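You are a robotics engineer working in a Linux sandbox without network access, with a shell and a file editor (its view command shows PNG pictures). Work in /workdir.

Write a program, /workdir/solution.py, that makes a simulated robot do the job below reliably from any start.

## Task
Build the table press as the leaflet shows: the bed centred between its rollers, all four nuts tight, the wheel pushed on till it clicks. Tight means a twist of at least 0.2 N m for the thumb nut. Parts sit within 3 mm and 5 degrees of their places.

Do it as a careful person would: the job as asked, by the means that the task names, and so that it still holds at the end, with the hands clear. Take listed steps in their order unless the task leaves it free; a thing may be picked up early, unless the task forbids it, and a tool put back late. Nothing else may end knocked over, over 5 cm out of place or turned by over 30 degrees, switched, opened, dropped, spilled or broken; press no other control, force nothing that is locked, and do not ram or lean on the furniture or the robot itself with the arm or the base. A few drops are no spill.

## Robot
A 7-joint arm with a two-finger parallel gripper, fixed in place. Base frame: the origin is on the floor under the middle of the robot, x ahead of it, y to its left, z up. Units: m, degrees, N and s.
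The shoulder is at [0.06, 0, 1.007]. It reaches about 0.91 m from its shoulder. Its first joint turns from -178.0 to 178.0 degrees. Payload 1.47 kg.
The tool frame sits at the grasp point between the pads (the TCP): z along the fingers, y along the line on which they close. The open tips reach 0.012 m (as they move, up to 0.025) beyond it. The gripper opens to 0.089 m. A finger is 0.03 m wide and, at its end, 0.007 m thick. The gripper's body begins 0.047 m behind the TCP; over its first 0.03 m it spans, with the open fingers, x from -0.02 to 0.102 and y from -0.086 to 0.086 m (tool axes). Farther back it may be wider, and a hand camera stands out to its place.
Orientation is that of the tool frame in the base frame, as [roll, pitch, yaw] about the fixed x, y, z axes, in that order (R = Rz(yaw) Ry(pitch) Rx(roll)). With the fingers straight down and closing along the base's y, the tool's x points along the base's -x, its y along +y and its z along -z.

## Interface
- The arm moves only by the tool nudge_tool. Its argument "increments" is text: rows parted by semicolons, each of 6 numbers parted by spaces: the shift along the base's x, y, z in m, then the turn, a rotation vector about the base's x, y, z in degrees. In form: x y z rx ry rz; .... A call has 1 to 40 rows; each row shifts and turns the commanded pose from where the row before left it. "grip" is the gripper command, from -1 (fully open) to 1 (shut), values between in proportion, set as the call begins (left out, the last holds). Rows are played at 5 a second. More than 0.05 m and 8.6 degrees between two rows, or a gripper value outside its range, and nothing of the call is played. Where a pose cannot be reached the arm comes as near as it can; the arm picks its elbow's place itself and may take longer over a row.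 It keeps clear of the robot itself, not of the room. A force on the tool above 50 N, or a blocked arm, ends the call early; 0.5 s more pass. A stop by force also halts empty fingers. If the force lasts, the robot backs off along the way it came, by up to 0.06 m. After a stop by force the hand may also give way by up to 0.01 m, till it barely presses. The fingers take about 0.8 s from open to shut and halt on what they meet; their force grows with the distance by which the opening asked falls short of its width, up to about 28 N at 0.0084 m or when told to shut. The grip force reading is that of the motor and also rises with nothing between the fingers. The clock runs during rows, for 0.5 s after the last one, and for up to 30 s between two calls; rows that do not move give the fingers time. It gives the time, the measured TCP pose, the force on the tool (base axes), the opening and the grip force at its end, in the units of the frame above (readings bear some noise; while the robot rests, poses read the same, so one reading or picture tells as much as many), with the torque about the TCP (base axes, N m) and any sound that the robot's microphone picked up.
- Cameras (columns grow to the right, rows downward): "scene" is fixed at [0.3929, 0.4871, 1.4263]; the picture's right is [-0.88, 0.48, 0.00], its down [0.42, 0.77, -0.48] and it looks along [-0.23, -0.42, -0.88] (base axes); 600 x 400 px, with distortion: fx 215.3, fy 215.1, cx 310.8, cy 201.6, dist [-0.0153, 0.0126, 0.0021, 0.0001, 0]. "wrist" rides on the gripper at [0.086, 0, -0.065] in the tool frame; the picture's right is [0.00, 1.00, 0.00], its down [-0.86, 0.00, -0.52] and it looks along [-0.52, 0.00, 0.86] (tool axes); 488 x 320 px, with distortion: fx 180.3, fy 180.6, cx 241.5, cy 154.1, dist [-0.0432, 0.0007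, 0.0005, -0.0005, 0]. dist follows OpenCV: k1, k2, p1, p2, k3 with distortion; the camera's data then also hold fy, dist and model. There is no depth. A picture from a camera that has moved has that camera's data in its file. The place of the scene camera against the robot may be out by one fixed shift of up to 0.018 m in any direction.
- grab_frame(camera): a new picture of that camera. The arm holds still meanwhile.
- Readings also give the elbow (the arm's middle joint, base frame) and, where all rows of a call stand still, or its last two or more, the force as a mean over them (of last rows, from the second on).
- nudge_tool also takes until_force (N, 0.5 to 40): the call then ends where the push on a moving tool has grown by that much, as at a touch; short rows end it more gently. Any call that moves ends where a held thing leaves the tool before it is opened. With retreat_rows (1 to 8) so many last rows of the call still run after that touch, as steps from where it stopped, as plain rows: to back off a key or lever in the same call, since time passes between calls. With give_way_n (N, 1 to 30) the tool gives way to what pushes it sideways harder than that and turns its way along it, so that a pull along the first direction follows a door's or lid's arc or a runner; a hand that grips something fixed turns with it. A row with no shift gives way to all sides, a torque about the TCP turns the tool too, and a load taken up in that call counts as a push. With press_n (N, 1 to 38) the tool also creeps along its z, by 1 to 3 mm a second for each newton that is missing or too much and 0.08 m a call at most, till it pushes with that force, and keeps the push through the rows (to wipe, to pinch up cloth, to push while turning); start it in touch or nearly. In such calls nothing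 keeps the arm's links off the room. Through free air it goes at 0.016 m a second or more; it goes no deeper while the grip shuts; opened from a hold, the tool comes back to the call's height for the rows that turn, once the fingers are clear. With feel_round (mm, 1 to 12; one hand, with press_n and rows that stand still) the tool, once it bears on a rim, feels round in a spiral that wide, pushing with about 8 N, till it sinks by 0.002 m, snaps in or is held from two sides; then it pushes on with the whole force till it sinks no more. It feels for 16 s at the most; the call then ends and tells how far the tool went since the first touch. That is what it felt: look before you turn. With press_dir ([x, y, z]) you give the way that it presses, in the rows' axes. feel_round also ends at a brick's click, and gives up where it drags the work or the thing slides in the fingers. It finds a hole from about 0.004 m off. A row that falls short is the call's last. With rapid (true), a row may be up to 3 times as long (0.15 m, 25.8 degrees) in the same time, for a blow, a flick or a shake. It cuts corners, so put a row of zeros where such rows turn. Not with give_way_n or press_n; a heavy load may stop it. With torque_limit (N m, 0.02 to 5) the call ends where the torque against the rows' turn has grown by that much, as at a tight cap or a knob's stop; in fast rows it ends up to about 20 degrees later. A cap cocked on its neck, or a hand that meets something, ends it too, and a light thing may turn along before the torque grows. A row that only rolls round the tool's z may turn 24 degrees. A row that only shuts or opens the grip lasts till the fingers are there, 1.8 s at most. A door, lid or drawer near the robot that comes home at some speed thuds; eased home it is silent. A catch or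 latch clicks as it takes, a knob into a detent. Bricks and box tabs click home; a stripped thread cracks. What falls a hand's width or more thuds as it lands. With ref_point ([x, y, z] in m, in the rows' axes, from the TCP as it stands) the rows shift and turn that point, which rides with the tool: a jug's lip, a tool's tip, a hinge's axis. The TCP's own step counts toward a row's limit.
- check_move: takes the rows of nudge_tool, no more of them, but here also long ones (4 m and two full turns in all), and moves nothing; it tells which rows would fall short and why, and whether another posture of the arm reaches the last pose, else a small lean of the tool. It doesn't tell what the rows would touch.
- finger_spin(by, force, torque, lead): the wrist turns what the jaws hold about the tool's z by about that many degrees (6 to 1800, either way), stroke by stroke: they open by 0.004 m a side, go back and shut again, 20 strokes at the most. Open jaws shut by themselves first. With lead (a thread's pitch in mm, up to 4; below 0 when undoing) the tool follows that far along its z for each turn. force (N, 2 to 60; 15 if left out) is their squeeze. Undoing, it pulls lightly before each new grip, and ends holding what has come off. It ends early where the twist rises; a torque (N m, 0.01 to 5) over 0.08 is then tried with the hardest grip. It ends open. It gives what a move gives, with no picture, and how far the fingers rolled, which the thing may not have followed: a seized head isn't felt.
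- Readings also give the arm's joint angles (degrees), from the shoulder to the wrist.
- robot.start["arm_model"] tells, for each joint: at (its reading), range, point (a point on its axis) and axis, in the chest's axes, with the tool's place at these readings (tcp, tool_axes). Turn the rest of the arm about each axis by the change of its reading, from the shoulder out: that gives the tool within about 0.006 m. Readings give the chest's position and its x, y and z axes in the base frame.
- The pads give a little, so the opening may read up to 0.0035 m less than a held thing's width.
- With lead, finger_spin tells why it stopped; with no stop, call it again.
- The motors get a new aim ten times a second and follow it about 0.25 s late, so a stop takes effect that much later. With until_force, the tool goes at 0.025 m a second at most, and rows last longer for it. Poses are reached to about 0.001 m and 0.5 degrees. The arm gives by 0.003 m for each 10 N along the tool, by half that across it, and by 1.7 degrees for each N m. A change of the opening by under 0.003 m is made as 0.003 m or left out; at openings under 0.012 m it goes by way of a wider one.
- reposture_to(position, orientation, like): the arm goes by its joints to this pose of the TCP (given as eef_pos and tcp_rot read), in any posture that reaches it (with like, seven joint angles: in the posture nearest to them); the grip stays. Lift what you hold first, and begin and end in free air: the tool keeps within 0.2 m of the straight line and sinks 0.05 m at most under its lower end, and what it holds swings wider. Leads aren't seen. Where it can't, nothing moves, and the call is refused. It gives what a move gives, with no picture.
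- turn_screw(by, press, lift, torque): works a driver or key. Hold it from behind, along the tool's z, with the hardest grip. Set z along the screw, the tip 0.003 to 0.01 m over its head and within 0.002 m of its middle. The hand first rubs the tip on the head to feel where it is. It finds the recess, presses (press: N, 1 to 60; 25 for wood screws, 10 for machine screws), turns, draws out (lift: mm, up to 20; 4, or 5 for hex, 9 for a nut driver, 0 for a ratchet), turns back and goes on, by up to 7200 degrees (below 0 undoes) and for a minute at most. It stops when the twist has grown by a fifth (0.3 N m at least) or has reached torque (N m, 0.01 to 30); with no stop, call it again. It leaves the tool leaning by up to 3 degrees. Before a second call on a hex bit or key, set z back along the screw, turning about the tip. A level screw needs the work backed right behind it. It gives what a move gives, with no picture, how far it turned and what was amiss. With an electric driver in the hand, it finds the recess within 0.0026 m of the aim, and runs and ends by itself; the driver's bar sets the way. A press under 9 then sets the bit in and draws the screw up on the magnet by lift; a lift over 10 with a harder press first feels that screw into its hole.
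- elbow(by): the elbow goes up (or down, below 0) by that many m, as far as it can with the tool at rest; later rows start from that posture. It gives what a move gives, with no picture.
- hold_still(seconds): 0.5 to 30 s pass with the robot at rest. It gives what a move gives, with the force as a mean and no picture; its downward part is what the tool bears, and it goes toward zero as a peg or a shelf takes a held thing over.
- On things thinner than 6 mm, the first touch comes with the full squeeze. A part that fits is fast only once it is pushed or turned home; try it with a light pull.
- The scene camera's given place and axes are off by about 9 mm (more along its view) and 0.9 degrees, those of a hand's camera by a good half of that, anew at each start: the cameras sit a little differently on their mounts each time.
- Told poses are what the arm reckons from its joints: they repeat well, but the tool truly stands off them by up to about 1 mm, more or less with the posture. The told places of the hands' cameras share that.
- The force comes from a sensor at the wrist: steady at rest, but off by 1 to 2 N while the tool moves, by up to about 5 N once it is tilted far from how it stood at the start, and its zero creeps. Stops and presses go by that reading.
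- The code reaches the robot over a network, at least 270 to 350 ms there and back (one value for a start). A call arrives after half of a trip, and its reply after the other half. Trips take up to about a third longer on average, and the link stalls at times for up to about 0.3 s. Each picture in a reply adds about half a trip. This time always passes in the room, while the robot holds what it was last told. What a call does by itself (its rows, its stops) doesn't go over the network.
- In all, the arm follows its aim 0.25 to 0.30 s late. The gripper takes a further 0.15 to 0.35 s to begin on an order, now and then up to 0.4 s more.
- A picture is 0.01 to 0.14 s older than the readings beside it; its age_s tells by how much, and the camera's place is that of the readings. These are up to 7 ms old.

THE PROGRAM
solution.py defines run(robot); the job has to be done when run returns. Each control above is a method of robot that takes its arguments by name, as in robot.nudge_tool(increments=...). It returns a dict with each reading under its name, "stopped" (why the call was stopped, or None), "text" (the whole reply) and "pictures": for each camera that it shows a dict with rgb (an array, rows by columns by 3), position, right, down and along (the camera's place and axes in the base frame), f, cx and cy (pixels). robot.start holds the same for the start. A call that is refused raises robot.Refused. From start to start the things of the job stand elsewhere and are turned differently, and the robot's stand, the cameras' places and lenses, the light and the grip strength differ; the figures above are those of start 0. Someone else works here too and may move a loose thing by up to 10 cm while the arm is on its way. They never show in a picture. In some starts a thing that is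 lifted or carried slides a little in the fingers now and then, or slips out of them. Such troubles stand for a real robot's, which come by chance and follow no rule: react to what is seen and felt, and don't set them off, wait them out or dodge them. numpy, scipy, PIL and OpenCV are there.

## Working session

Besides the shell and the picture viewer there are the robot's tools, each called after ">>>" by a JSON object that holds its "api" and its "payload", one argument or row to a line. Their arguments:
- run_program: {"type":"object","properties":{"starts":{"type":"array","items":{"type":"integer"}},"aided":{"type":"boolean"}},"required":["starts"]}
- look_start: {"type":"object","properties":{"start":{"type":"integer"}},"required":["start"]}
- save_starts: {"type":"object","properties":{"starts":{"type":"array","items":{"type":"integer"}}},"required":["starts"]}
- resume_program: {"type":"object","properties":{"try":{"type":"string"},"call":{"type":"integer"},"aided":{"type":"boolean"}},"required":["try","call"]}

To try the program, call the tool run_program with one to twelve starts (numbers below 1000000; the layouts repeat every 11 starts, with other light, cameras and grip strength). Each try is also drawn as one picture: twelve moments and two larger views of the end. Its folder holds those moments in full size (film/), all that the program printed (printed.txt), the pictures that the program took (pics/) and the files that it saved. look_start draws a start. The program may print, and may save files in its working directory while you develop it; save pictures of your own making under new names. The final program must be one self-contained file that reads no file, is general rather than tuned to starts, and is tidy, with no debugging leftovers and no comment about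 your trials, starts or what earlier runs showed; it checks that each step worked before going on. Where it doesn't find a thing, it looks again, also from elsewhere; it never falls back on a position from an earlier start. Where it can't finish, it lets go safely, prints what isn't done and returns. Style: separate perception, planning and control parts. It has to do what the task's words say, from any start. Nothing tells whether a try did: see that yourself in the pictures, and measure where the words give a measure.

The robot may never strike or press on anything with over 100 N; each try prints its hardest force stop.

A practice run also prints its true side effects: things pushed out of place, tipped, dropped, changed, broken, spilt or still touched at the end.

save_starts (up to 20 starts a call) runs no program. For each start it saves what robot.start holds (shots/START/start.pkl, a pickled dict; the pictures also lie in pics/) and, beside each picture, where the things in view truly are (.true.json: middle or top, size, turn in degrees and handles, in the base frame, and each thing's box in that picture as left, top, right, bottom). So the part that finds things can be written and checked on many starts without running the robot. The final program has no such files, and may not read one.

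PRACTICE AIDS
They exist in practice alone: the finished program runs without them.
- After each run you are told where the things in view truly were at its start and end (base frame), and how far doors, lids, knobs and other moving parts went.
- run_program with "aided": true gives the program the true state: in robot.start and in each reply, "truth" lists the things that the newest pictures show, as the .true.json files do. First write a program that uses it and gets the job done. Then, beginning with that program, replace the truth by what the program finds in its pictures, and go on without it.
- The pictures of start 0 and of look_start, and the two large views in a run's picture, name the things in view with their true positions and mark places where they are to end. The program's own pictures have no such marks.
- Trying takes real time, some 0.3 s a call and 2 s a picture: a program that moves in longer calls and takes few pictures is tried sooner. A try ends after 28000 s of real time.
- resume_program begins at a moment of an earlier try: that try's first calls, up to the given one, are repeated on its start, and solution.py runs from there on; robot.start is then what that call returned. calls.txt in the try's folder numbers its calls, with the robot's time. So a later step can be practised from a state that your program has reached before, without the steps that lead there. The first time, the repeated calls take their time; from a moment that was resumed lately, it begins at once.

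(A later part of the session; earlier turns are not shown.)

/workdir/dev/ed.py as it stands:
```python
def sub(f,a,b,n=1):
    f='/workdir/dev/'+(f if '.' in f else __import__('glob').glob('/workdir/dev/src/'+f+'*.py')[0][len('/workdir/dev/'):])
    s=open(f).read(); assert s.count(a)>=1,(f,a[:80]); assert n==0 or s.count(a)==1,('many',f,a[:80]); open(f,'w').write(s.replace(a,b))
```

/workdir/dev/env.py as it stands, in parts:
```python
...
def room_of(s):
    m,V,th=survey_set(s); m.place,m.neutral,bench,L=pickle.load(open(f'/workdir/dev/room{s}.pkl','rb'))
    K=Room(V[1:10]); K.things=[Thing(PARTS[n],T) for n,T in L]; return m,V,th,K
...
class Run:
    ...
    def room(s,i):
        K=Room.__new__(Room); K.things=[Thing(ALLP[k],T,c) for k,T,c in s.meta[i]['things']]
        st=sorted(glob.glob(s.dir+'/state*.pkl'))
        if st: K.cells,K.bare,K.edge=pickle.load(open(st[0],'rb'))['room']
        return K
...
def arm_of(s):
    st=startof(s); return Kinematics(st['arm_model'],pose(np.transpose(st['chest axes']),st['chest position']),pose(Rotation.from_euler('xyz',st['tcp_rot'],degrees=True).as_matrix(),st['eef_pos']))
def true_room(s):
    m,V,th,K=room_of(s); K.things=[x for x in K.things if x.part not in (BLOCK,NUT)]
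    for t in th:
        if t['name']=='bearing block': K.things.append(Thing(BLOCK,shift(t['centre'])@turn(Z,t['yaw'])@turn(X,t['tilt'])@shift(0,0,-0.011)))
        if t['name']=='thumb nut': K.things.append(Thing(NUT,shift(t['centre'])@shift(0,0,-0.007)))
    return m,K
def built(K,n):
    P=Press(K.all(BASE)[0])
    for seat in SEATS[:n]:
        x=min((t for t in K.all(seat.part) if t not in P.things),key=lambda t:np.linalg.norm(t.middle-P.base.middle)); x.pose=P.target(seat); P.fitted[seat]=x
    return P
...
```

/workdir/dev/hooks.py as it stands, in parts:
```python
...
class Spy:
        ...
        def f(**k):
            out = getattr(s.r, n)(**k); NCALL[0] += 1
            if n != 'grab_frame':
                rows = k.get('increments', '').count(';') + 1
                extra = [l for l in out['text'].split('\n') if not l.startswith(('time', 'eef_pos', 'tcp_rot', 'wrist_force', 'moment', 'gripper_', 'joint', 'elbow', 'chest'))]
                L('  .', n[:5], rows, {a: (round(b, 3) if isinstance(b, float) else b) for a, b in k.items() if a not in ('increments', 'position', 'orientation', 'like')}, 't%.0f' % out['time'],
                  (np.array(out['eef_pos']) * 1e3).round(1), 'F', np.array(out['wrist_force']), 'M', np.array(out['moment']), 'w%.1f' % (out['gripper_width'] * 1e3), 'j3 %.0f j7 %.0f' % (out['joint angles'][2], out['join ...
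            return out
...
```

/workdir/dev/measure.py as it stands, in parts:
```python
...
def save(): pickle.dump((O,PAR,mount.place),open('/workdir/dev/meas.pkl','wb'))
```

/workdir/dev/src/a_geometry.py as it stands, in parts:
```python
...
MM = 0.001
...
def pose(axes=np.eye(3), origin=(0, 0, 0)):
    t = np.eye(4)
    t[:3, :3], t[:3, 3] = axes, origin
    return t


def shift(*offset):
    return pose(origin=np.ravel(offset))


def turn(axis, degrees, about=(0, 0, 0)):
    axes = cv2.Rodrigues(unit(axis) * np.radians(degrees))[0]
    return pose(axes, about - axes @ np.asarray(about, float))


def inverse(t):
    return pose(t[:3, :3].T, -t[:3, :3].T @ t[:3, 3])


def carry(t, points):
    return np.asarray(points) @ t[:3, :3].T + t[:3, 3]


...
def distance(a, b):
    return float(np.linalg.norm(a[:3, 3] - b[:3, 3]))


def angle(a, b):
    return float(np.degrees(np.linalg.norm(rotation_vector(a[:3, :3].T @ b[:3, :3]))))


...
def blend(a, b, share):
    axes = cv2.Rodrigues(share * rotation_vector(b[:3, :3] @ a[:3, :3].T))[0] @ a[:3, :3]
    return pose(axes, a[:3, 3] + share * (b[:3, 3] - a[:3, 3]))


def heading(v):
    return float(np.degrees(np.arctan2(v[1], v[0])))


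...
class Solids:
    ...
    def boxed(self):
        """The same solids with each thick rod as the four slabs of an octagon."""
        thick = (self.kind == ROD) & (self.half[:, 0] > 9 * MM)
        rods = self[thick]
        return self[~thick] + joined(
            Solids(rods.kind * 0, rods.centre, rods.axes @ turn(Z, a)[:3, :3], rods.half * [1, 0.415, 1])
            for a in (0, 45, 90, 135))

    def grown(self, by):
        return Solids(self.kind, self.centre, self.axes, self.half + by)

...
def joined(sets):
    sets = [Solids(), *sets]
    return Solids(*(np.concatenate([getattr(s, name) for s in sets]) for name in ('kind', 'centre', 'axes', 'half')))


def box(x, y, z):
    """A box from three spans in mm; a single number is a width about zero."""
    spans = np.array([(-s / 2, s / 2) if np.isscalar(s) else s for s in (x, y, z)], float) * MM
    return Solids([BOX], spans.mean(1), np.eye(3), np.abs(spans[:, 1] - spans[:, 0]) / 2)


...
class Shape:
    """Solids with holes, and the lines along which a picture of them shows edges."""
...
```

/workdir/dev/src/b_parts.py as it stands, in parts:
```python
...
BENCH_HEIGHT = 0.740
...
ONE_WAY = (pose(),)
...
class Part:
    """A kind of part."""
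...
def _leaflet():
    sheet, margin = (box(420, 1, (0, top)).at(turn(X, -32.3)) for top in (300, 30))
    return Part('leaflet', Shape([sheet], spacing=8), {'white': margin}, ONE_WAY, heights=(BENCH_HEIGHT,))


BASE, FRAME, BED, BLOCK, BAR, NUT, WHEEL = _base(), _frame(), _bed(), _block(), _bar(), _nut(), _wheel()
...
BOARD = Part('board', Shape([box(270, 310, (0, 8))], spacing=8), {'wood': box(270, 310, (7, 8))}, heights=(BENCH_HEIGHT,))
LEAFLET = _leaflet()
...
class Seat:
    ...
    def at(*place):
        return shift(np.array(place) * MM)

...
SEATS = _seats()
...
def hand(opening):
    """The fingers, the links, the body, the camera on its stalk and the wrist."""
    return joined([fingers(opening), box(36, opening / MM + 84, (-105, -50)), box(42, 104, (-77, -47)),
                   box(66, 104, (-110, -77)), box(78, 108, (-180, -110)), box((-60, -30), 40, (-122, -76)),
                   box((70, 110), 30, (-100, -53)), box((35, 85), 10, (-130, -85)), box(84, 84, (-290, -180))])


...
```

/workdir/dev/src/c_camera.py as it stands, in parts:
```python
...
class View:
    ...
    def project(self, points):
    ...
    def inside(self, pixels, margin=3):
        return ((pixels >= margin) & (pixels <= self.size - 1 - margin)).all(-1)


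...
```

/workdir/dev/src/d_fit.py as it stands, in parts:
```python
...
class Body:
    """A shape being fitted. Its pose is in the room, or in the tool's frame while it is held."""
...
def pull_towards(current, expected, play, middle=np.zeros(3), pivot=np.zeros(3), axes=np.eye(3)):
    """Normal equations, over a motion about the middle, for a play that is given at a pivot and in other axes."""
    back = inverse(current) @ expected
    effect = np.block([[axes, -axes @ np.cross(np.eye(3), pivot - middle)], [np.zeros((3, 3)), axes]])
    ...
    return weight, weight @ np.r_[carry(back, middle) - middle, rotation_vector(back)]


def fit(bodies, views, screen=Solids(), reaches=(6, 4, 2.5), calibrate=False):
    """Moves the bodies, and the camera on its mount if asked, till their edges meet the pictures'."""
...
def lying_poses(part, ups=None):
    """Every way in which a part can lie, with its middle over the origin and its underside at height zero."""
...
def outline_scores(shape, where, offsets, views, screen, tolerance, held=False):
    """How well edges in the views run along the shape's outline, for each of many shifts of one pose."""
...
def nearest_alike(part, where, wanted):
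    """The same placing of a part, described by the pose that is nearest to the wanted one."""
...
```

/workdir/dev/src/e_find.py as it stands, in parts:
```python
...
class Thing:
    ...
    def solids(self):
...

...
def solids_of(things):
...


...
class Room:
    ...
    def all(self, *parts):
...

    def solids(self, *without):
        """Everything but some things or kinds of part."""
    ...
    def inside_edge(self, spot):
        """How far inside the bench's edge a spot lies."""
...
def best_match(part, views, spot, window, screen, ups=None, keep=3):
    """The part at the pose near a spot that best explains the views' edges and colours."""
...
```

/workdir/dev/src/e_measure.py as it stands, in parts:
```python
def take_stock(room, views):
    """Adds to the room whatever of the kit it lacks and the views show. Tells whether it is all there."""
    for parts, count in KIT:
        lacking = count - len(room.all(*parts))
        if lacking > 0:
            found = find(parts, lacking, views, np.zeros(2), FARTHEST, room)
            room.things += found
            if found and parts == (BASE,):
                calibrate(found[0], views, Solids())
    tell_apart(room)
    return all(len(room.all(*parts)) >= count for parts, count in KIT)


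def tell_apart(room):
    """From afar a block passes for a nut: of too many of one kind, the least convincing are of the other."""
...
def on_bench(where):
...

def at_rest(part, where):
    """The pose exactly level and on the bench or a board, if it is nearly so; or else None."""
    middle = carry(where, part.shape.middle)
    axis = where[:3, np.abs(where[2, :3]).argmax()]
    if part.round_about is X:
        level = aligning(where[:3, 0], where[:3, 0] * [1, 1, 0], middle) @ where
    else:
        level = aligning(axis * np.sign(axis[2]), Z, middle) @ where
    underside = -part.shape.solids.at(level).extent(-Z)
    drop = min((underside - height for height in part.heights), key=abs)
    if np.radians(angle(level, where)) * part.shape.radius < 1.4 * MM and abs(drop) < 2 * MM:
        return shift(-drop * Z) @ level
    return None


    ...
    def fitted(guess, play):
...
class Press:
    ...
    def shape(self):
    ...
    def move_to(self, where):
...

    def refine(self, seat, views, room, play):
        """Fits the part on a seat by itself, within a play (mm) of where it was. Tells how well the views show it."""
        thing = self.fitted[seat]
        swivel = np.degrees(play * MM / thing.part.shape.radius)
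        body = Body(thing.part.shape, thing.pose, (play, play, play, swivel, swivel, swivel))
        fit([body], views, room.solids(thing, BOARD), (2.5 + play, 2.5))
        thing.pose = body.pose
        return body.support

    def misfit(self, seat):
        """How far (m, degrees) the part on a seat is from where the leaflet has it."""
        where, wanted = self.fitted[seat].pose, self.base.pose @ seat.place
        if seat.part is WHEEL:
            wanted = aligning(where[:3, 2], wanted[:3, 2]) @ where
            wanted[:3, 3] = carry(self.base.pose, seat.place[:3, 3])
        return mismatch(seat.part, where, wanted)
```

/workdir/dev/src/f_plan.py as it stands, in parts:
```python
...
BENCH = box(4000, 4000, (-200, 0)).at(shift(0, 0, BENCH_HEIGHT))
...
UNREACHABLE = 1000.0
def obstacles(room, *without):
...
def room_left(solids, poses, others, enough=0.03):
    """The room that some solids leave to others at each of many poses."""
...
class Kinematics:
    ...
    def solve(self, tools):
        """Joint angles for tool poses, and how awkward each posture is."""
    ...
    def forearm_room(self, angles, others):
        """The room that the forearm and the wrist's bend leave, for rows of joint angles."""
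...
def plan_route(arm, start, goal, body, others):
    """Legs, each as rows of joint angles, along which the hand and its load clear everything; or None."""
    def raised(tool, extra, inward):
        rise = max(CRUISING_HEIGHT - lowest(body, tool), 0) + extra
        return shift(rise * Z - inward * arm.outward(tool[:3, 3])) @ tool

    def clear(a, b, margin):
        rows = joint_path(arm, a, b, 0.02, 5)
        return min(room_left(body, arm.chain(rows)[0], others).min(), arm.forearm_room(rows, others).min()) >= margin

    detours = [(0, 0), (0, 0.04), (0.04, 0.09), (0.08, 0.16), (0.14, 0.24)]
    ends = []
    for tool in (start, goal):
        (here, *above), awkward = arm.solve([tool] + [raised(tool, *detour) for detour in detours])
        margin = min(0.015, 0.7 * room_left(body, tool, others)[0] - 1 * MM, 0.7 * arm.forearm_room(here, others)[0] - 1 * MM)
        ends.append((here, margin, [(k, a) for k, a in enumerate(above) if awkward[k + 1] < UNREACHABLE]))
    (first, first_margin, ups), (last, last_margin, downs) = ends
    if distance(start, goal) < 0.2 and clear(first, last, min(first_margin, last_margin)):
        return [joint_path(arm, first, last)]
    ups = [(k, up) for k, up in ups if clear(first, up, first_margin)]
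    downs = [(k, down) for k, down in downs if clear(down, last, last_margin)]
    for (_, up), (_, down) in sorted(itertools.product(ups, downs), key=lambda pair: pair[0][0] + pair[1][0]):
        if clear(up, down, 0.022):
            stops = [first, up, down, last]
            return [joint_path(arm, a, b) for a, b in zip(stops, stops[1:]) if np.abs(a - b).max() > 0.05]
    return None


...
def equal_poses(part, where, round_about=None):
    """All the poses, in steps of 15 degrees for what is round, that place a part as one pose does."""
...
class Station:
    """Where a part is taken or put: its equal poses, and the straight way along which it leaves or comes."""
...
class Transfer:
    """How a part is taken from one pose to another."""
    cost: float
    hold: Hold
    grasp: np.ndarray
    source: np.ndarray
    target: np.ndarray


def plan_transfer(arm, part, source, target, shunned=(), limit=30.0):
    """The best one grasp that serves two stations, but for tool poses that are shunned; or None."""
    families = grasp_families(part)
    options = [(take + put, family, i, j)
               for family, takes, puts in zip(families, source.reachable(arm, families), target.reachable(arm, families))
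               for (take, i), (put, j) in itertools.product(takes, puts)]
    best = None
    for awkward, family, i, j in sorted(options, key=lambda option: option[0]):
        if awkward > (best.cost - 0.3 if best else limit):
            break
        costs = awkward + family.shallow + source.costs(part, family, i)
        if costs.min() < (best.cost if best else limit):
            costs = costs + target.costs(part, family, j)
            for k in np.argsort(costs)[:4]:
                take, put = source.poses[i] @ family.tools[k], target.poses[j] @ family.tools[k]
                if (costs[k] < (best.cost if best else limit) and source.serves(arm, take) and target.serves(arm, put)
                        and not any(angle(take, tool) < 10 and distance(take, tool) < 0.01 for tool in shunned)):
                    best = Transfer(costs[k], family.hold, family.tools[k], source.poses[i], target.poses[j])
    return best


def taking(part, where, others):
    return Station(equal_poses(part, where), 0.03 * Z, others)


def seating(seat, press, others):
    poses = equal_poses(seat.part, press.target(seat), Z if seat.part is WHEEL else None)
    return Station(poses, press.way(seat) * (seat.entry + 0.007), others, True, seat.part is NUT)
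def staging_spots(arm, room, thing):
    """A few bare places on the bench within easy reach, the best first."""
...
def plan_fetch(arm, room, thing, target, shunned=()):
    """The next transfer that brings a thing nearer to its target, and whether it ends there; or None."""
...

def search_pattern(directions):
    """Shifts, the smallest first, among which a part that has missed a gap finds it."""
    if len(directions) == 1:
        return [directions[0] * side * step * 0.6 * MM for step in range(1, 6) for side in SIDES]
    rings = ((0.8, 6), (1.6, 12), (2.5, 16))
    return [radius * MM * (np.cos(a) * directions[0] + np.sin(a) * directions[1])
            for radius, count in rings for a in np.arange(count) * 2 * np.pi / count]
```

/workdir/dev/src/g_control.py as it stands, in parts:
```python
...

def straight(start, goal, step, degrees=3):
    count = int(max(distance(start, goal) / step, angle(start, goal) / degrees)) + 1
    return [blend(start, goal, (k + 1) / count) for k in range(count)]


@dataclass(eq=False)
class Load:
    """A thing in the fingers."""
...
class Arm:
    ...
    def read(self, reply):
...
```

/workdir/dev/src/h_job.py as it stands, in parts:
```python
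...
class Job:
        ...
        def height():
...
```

```bash
cd /workdir/dev; cat dbg.py | head -60; cat > t13.py <<'E'
exec(open('/workdir/dev/env.py').read())
ims=[]
for s in (3,2):
    m,V,th,K=room_of(s); lf=K.all(LEAFLET)[0]
    vs=sorted(V[1:18],key=lambda v:-v.inside(v.project(lf.part.shape.creases[0]@lf.pose[:3,:3].T+lf.pose[:3,3])).sum())[:3]
    ims+=[cv2.resize(v.rgb.astype(np.uint8),None,fx=1.2,fy=1.2,interpolation=cv2.INTER_CUBIC) for v in vs]
import PIL.Image
PIL.Image.fromarray(np.vstack([np.hstack(ims[:3]),np.hstack(ims[3:])])).save('/workdir/pics/a.png')
E
python3 t13.py
```

```text
import glob,json,sys,os,time,pickle
np.set_printoptions(precision=4,suppress=True,linewidth=170)
def loadpic(f):
    d=json.load(open(f.replace('.png','.json'))); d['rgb']=cv2.imread(f)[:,:,::-1].copy(); return d
def wristfiles(run): return sorted(glob.glob(glob.glob(f'/workdir/runs/{run}')[0]+'/pics/*wrist.png'))
def startof(s): return pickle.load(open(f'/workdir/shots/{s%11}/start.pkl','rb'))
def told_mount(start):
    return inverse(pose(Rotation.from_euler('xyz',start['tcp_rot'],degrees=True).as_matrix(),start['eef_pos']))@camera_pose(start['pictures']['wrist'])
def overlay(view,items,size=400,focus=None,label=''):
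    pts=[]
    for shape,T in items:
        p=shape.seen_lines(carry(inverse(T),view.eye))[0]; pts.append(view.project(carry(T,p)))
    u=pts[0] if focus is None else focus; u=u[view.inside(u,0)]
    if len(u)==0: u=np.array([[0,0],[487,319.]])
    c=(u.min(0)+u.max(0))/2; w=(u.max(0)-u.min(0)).max()*1.15+12; s=size/w
    M=np.array([[s,0,size/2-s*c[0]],[0,s,size/2-s*c[1]]])
    im=cv2.warpAffine((255*(view.rgb/255)**0.7).astype(np.uint8)[:,:,::-1],M,(size,size),flags=cv2.INTER_CUBIC)
    for k,u in enumerate(pts):
        for q in u@M[:,:2].T+M[:,2]:
            if np.abs(q).max()<2000: cv2.circle(im,(int(q[0]*8),int(q[1]*8)),8,[(255,0,255),(255,255,0),(0,255,255)][min(k,2)],-1,cv2.LINE_AA,3)
    cv2.putText(im,label,(4,16),0,0.5,(0,255,255),1); return im
def sheet(ims,name='a',cols=4):
    ims=list(ims)
    while len(ims)%cols: ims.append(ims[0]*0)
    cv2.imwrite(f'/workdir/pics/{name}.png',np.vstack([np.hstack(ims[i:i+cols]) for i in range(0,len(ims),cols)]))
```

View /workdir/pics/a.png

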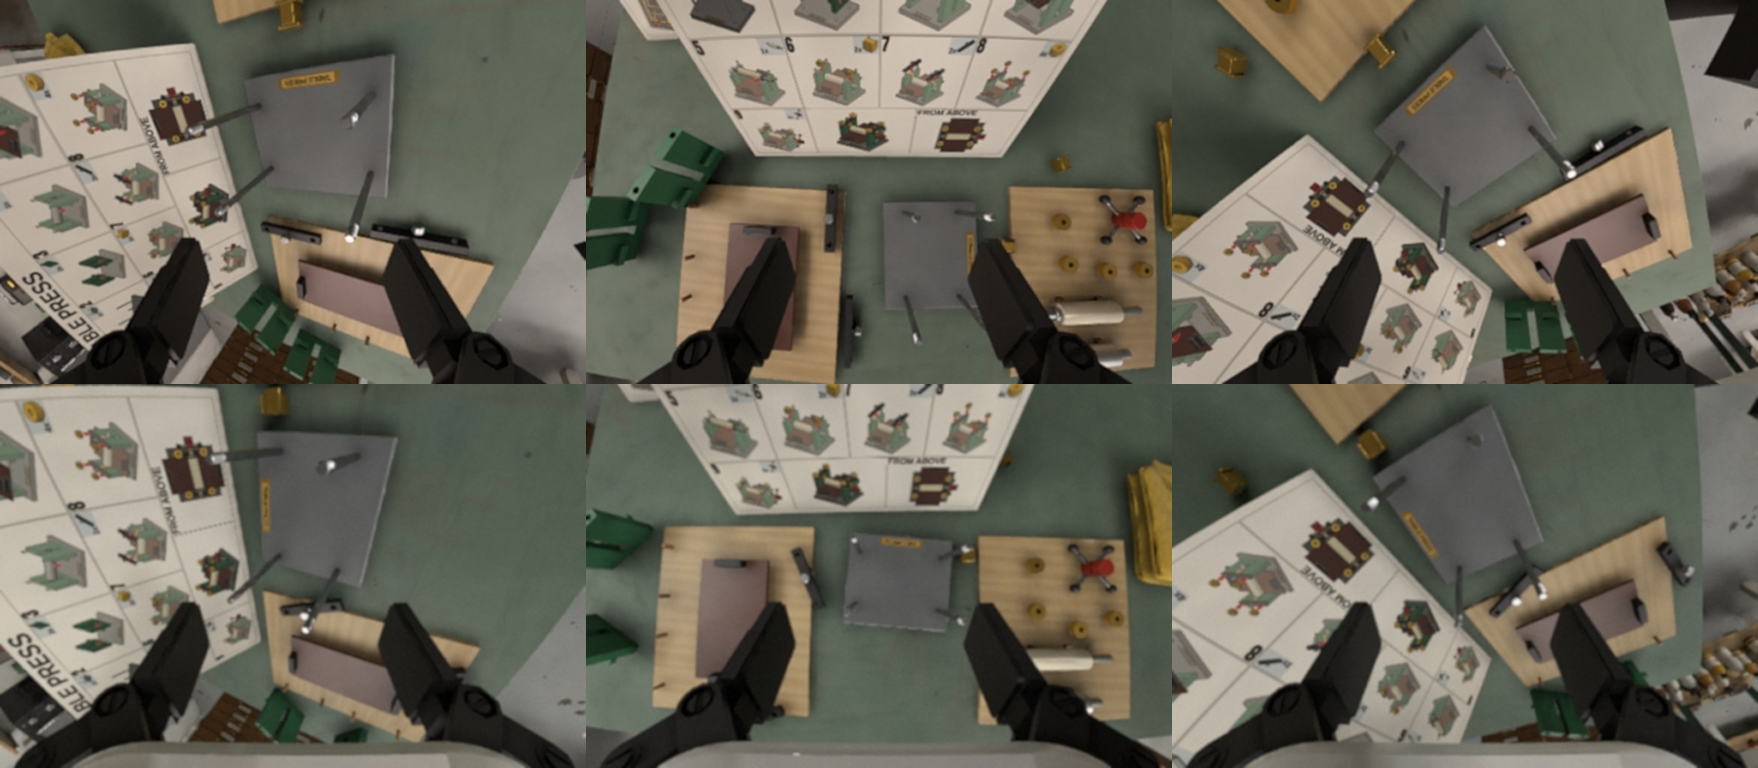

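```bash
cd /workdir/dev; cat > t13.py <<'E'
exec(open('/workdir/dev/env.py').read())
for s in (2,3,7,0,5):
    m,V,th,K=room_of(s); lf=K.all(LEAFLET)[0]; t=[t for t in th if 'leaflet' in t['name']][0]; S=K.solids(lf,BOARD)
    print(s,t['centre'],t['yaw'],'old',lf.pose[:3,3])
    for lean,top in ((32.3,300),(30,300),(30,306),(28,300),(32.3,310)):
        sh=Shape([box(420,2,(0,top)).at(turn(X,-lean))],spacing=8)
        b=Body(sh,on_bench(lf.pose),(20,20,1,0.2,0.2,5)); 
        b.pull=lambda b=b: pull_towards(b.pose,b.expected,b.play,sh.middle,np.zeros(3),b.expected[:3,:3])
        fit([b],V[1:10],S,(10,7,4,2.5))
        print('   ',lean,top,'sup %.2f'%b.support,b.pose[:3,3]*1e3,'yaw %.1f'%heading(b.pose[:3,0]),'true centre in own', carry(inverse(b.pose),t['centre'])*1e3, 'tilt',np.degrees(b.pose[2,:2]))
E
python3 t13.py
```

```text
2 [0.614, 0.63, 0.873] -43.0 old [0.5585 0.5626 0.7476]
    32.3 300 sup 0.78 [548.6959 562.1455 740.8442] yaw -42.9 true centre in own [  1.5721  94.3837 131.9972] tilt [-0.048   0.0972]
    30 300 sup 0.83 [548.9638 561.6603 741.6157] yaw -42.9 true centre in own [  1.1155  94.7122 131.1114] tilt [0.0106 0.1653]
    30 306 sup 0.83 [548.9548 561.6459 741.6544] yaw -42.9 true centre in own [  1.1183  94.7222 131.0774] tilt [0.015  0.1624]
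    28 300 sup 0.85 [549.8117 562.2498 739.8702] yaw -43.0 true centre in own [  0.9645  93.0345 133.332 ] tilt [ 0.0753 -0.125 ]
    32.3 310 sup 0.78 [548.6157 562.129  741.0088] yaw -42.9 true centre in own [  1.6198  94.478  131.8125] tilt [-0.0478  0.1093]
3 [0.612, 0.573, 0.873] -44.0 old [0.5476 0.5005 0.7514]
    32.3 300 sup 0.77 [546.3643 504.5874 741.3911] yaw -44.1 true centre in own [ -0.1253  94.9948 131.4732] tilt [0.1481 0.0824]
    30 300 sup 0.84 [546.0391 504.7032 742.1308] yaw -44.0 true centre in own [  0.031   95.5379 130.4398] tilt [0.0418 0.2583]
    30 306 sup 0.85 [545.9914 504.7098 742.2057] yaw -44.0 true centre in own [  0.0588  95.5772 130.3566] tilt [0.0347 0.2632]
    28 300 sup 0.83 [546.6398 505.4535 740.3012] yaw -44.0 true centre in own [  0.0395  93.3061 133.1819] tilt [ 0.0018 -0.2956]
    32.3 310 sup 0.76 [546.2821 504.6732 741.384 ] yaw -44.1 true centre in own [ -0.0538  95.0036 131.4705] tilt [0.1179 0.0881]
7 [0.526, 0.572, 0.873] -44.0 old [0.4581 0.4994 0.7458]
    32.3 300 sup 0.75 [458.6714 502.2173 742.9418] yaw -43.7 true centre in own [  0.6855  97.7578 129.4637] tilt [0.0939 0.3493]
    30 300 sup 0.86 [458.9376 502.3953 742.5711] yaw -43.7 true centre in own [  0.4711  97.1844 130.034 ] tilt [0.0075 0.2334]
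    30 306 sup 0.86 [458.9408 502.3984 742.5687] yaw -43.7 true centre in own [  0.4795  97.1849 130.0327] tilt [0.0122 0.2356]
    28 300 sup 0.81 [459.4427 502.7347 741.1546] yaw -43.7 true centre in own [  0.22    94.841  132.7249] tilt [-0.0547 -0.5278]
    32.3 310 sup 0.75 [458.7011 502.1336 742.9968] yaw -43.7 true centre in own [  0.5835  97.817  129.394 ] tilt [0.0838 0.3579]
0 [0.566, 0.635, 0.873] -45.0 old [0.5022 0.5731 0.7458]
    32.3 300 sup 0.80 [499.9355 571.1045 740.1166] yaw -44.6 true centre in own [  2.1953  91.9154 132.8604] tilt [0.0418 0.0134]
    30 300 sup 0.83 [500.9863 568.8283 742.2315] yaw -44.6 true centre in own [ -0.3415  93.3701 130.3371] tilt [-0.0435  0.2654]
    30 306 sup 0.83 [500.9974 568.7726 742.2801] yaw -44.6 true centre in own [ -0.397   93.3996 130.2899] tilt [-0.0477  0.2645]
    28 300 sup 0.84 [501.7434 569.2913 740.5478] yaw -44.7 true centre in own [ -0.4862  91.4246 132.7835] tilt [ 0.009 -0.207]
    32.3 310 sup 0.79 [500.0065 571.0649 740.0628] yaw -44.7 true centre in own [  2.1235  91.8724 132.9289] tilt [0.0492 0.0041]
5 [0.555, 0.621, 0.873] -45.0 old [0.4822 0.5528 0.7452]
    32.3 300 sup 0.81 [485.1446 558.0885 740.2974] yaw -45.4 true centre in own [  4.4054  94.0316 132.6132] tilt [0.0474 0.0523]
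    30 300 sup 0.84 [486.1858 556.1543 742.0548] yaw -45.4 true centre in own [  2.0168  95.0212 130.5906] tilt [-0.0885  0.2163]
    30 306 sup 0.84 [486.1804 556.1684 742.0586] yaw -45.4 true centre in own [  2.0375  94.9933 130.6027] tilt [-0.083   0.2067]
    28 300 sup 0.85 [486.7757 556.786  740.2904] yaw -45.4 true centre in own [  2.1673  92.8968 133.2491] tilt [-0.0068 -0.3312]
    32.3 310 sup 0.81 [485.1386 558.0374 740.3494] yaw -45.4 true centre in own [  4.3417  94.067  132.5655] tilt [0.0265 0.0506]
```

```bash
cd /workdir/dev
cat > e1.py <<'E'
from ed import sub
sub('b_', "    sheet, margin = (box(420, 1, (0, top)).at(turn(X, -32.3)) for top in (300, 30))", "    sheet, margin = (box(420, 2, (0, top)).at(turn(X, -29)) for top in (303, 30))")
sub('e_measure', """    tell_apart(room)
    return all(""", """    for thing in room.all(LEAFLET, BOARD):
        anchor(thing, views, room.solids(thing, BOARD))
    tell_apart(room)
    return all(""")
sub('e_measure', '''def at_rest(part, where):''', '''def anchor(thing, views, screen):
    """Fits a thing that can only stand upright on the bench."""
    thing.pose = fit([Body(thing.part.shape, on_bench(thing.pose), (20, 20, 0.5, 0.1, 0.1, 5))], views, screen, (10, 7, 4, 2.5))[0].pose


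def at_rest(part, where):''')
sub('e_measure', '''    def refine(self, seat, views, room, play):''', '''    def find_again(self, views, room):
        """Searches views for the press after it has been moved. Tells whether it is found."""
        whole = Part('press', self.shape(), BASE.swatches, ONE_WAY, heights=BASE.heights)
        found = best_match(whole, views, self.base.middle, 0.12, room.solids(*self.things, BOARD))
        if found.score > 0.2:
            self.move_to(on_bench(found.pose))
        return found.score > 0.2

    def sound(self, seat, views, room):
        """Finds how far along its way in the part on a seat has got. Tells how well the views show it."""
        thing, way = self.fitted[seat], self.way(seat)
        home = shift(-self.height(seat) * way) @ thing.pose
        offsets = np.outer(np.arange(-2 * MM, seat.entry + 3 * MM, MM), way)
        scores = outline_scores(seat.part.shape, home, offsets, views, room.solids(thing, BOARD), 1.2 * MM)
        found = []
        for guess in (thing.pose, shift(offsets[scores.argmax()]) @ home):
            thing.pose = guess
            found.append((self.refine(seat, views, room, 2), thing.pose))
        support, thing.pose = found[found[1][0] > found[0][0] + 0.05]
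        return support

    def refine(self, seat, views, room, play):''')
sub('e_measure', '''    def misfit(self, seat):''', '''    def height(self, seat):
        return (self.fitted[seat].pose[:3, 3] - self.target(seat)[:3, 3]) @ self.way(seat)

    def misfit(self, seat):''')
sub('f_', """        margin = min(0.015, 0.7 * room_left(body, tool, others)[0] - 1 * MM, 0.7 * arm.forearm_room(here, others)[0] - 1 * MM)
""", """        spare = min(room_left(body, tool, others)[0], arm.forearm_room(here, others)[0])
        margin = min(0.015, spare - 0.3 * abs(spare) - 1 * MM)
""")
sub('f_', '''def taking(part, where, others):
    return Station(equal_poses(part, where), 0.03 * Z, others)
''', '''def taking(part, where, others):
    """The station of a loose part, which is lifted till it is clear of what is round it."""
    rises = np.arange(0.03, 0.135, 0.01)
    clear = room_left(part.shape.solids, [shift(rise * Z) @ where for rise in rises], others) > 0.5 * MM
    return Station(equal_poses(part, where), rises[clear.argmax()] * Z, others)
''')
sub('f_', '''    source: np.ndarray
    target: np.ndarray
''', '''    source: np.ndarray
    target: np.ndarray
    lift: np.ndarray
''')
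sub('f_', "source.poses[i], target.poses[j])\n    return best", "source.poses[i], target.poses[j], source.way)\n    return best")
sub('f_', '''def search_pattern(directions):''', '''def plan_parking(arm, room, thing, held, body):
    """A pose on a bare place in which a thing can be set down as it is held; or None."""
    others = obstacles(room, thing)
    for spot in staging_spots(arm, room, thing):
        poses = np.array([shift(*spot, BENCH_HEIGHT) @ turn(Z, yaw) @ lying_poses(thing.part, [up])[0]
                          for up in thing.part.ups[:thing.part.usual_ups] for yaw in range(0, 360, 15)])
        poses = np.array([nearest_alike(thing.part, where, turn(Z, heading(where[:3, 0]) - heading(thing.pose[:3, 0])) @ thing.pose)
                          for where in poses])
        tools = poses @ inverse(held)
        cost = arm.solve(tools)[1] + 40 * (room_left(body, tools, others) < 0.5 * MM)
        cost += 40 * (room_left(thing.part.shape.solids, poses, room.solids(thing)) < 4 * MM)
        if cost.min() < 40:
            return poses[cost.argmin()]
    return None


def plan_elbow_room(arm, room, press, tool, body):
    """Poses along which the hand can draw the press till the wheel's seat is within its reach; none if it already is."""
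    start, seat = press.base.pose, SEATS[-1]
    finished = joined([BASE.shape.solids] + [other.part.shape.solids.at(other.place) for other in SEATS[:-1]]).boxed()
    staying, loose = BENCH + solids_of(room.all(LEAFLET, BOARD)), room.solids(*press.things)
    sources = [taking(WHEEL, wheel.pose, staying) for wheel in room.all(WHEEL)]
    moves = sorted(itertools.product((0, -0.025, -0.045, -0.065, -0.085), (0, 0.02, -0.02), (0, 14, -14, 27, -27)),
                   key=lambda move: np.hypot(*move[:2]) + abs(move[2]) * MM)
    best = (UNREACHABLE, [])
    for source, (x, y, yaw) in itertools.product(sources, moves):
        where = start @ shift(x, y, 0) @ turn(Z, yaw)
        path = straight(start, where, 3 * MM, 1.5) if x or y or yaw else []
        effort = 4 * bool(path) + 40 * np.hypot(x, y)
        if effort + 3 > best[0]:
            break
        if path:
            tools = np.array(path) @ inverse(start) @ tool
            if (room_left(BASE.shape.solids, path[1:], loose).min() < min(4 * MM, room_left(BASE.shape.solids, start, loose)[0])
                    or room_left(body, tools, loose).min() < 4 * MM or arm.solve(tools)[1].max() > 10
                    or min(room.inside_edge(corner) for corner in BASE.shape.solids.at(where).centre) < 0.025):
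                continue
        target = Station(equal_poses(WHEEL, where @ seat.place, Z), where[:3, :3] @ seat.way * (seat.entry + 0.012),
                         staying.grown(2 * MM) + finished.at(where), True)
        transfer = plan_transfer(arm, WHEEL, source, target)
        if transfer and transfer.cost + effort < best[0]:
            best = (transfer.cost + effort, path)
    return best[1]


def search_pattern(directions):''')
sub('g_', '''def straight(start, goal, step, degrees=3):
    count = int(max(distance(start, goal) / step, angle(start, goal) / degrees)) + 1
    return [blend(start, goal, (k + 1) / count) for k in range(count)]


''', '')
sub('a_', '''def heading(v):''', '''def straight(start, goal, step, degrees=3):
    """Poses on the straight way from one to another, without the first."""
    count = int(max(distance(start, goal) / step, angle(start, goal) / degrees)) + 1
    return [blend(start, goal, (k + 1) / count) for k in range(count)]


def heading(v):''')
E
python3 e1.py
cat > t14.py <<'E'
exec(open('/workdir/dev/env.py').read())
for s in map(int,sys.argv[1:]):
    m,V,th,_=room_of(s); m,K=true_room(s); arm=arm_of(s)
    for t in K.all(LEAFLET,BOARD): anchor(t,V[1:10],K.solids(t,BOARD))
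    P=built(K,0); f=min(K.all(FRAME),key=lambda t:np.linalg.norm(t.middle-P.base.middle)); O=obstacles(K,f)
    tr,fin=plan_fetch(arm,K,f,seating(SEATS[0],P,O)); 
    if not fin: print(s,'staged'); f.pose=tr.target; tr,fin=plan_fetch(arm,K,f,seating(SEATS[0],P,O))
    f.pose=tr.target; P.fitted[SEATS[0]]=f; t0=time.time()
    _pt=plan_transfer; log=[]
    def plan_transfer(*a):
        r=_pt(*a); log.append('%.1f'%r.cost if r else '-'); return r
    path=plan_elbow_room(arm,K,P,tr.target@tr.grasp,hand(0.016)); plan_transfer=_pt
    print(s,'%.1fs'%(time.time()-t0),' '.join(log),len(path) and ((inverse(P.base.pose)@path[-1])[:3,3]*1e3,heading((inverse(P.base.pose)@path[-1])[:3,0])))
E
python3 t14.py 0 1 2 3 4 5 & python3 t14.py 6 7 8 9 10; wait
```

```text
6 3.9s 6.7 0
7 19.8s - - - - - - - 7.8 - - - - - - - - - - - - - - - - - 5.9 6.3 5.0 5.9 5.3 10.0 5.2 6.2 6.0 5.7 5.8 5.1 4.9 4.9 4.9 5.0 4.2 5.1 4.2 4.9 4.2 4.9 4.3 4.9 4.3 4.9 4.2 (array([-45.,  -0.,  -0.]), -26.999999999999968)
8 0.3s 5.7 0
9 0.4s 5.0 0
10 0.6s 3.1 0
0 3.8s 3.8 0
1 0.6s 5.9 0
2 0.5s 3.3 0
3 20.7s - - - - - - - - - - - - - - - - - - - - - - - - - - 5.6 - 5.7 - 5.6 5.6 5.6 - 5.7 5.6 5.6 5.6 4.6 - 4.6 4.6 4.9 - 4.9 4.9 5.4 (array([-45.,   0.,  -0.]), 26.999999999999996)
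4 0.5s 5.0 0
5 0.3s 5.7 0
```

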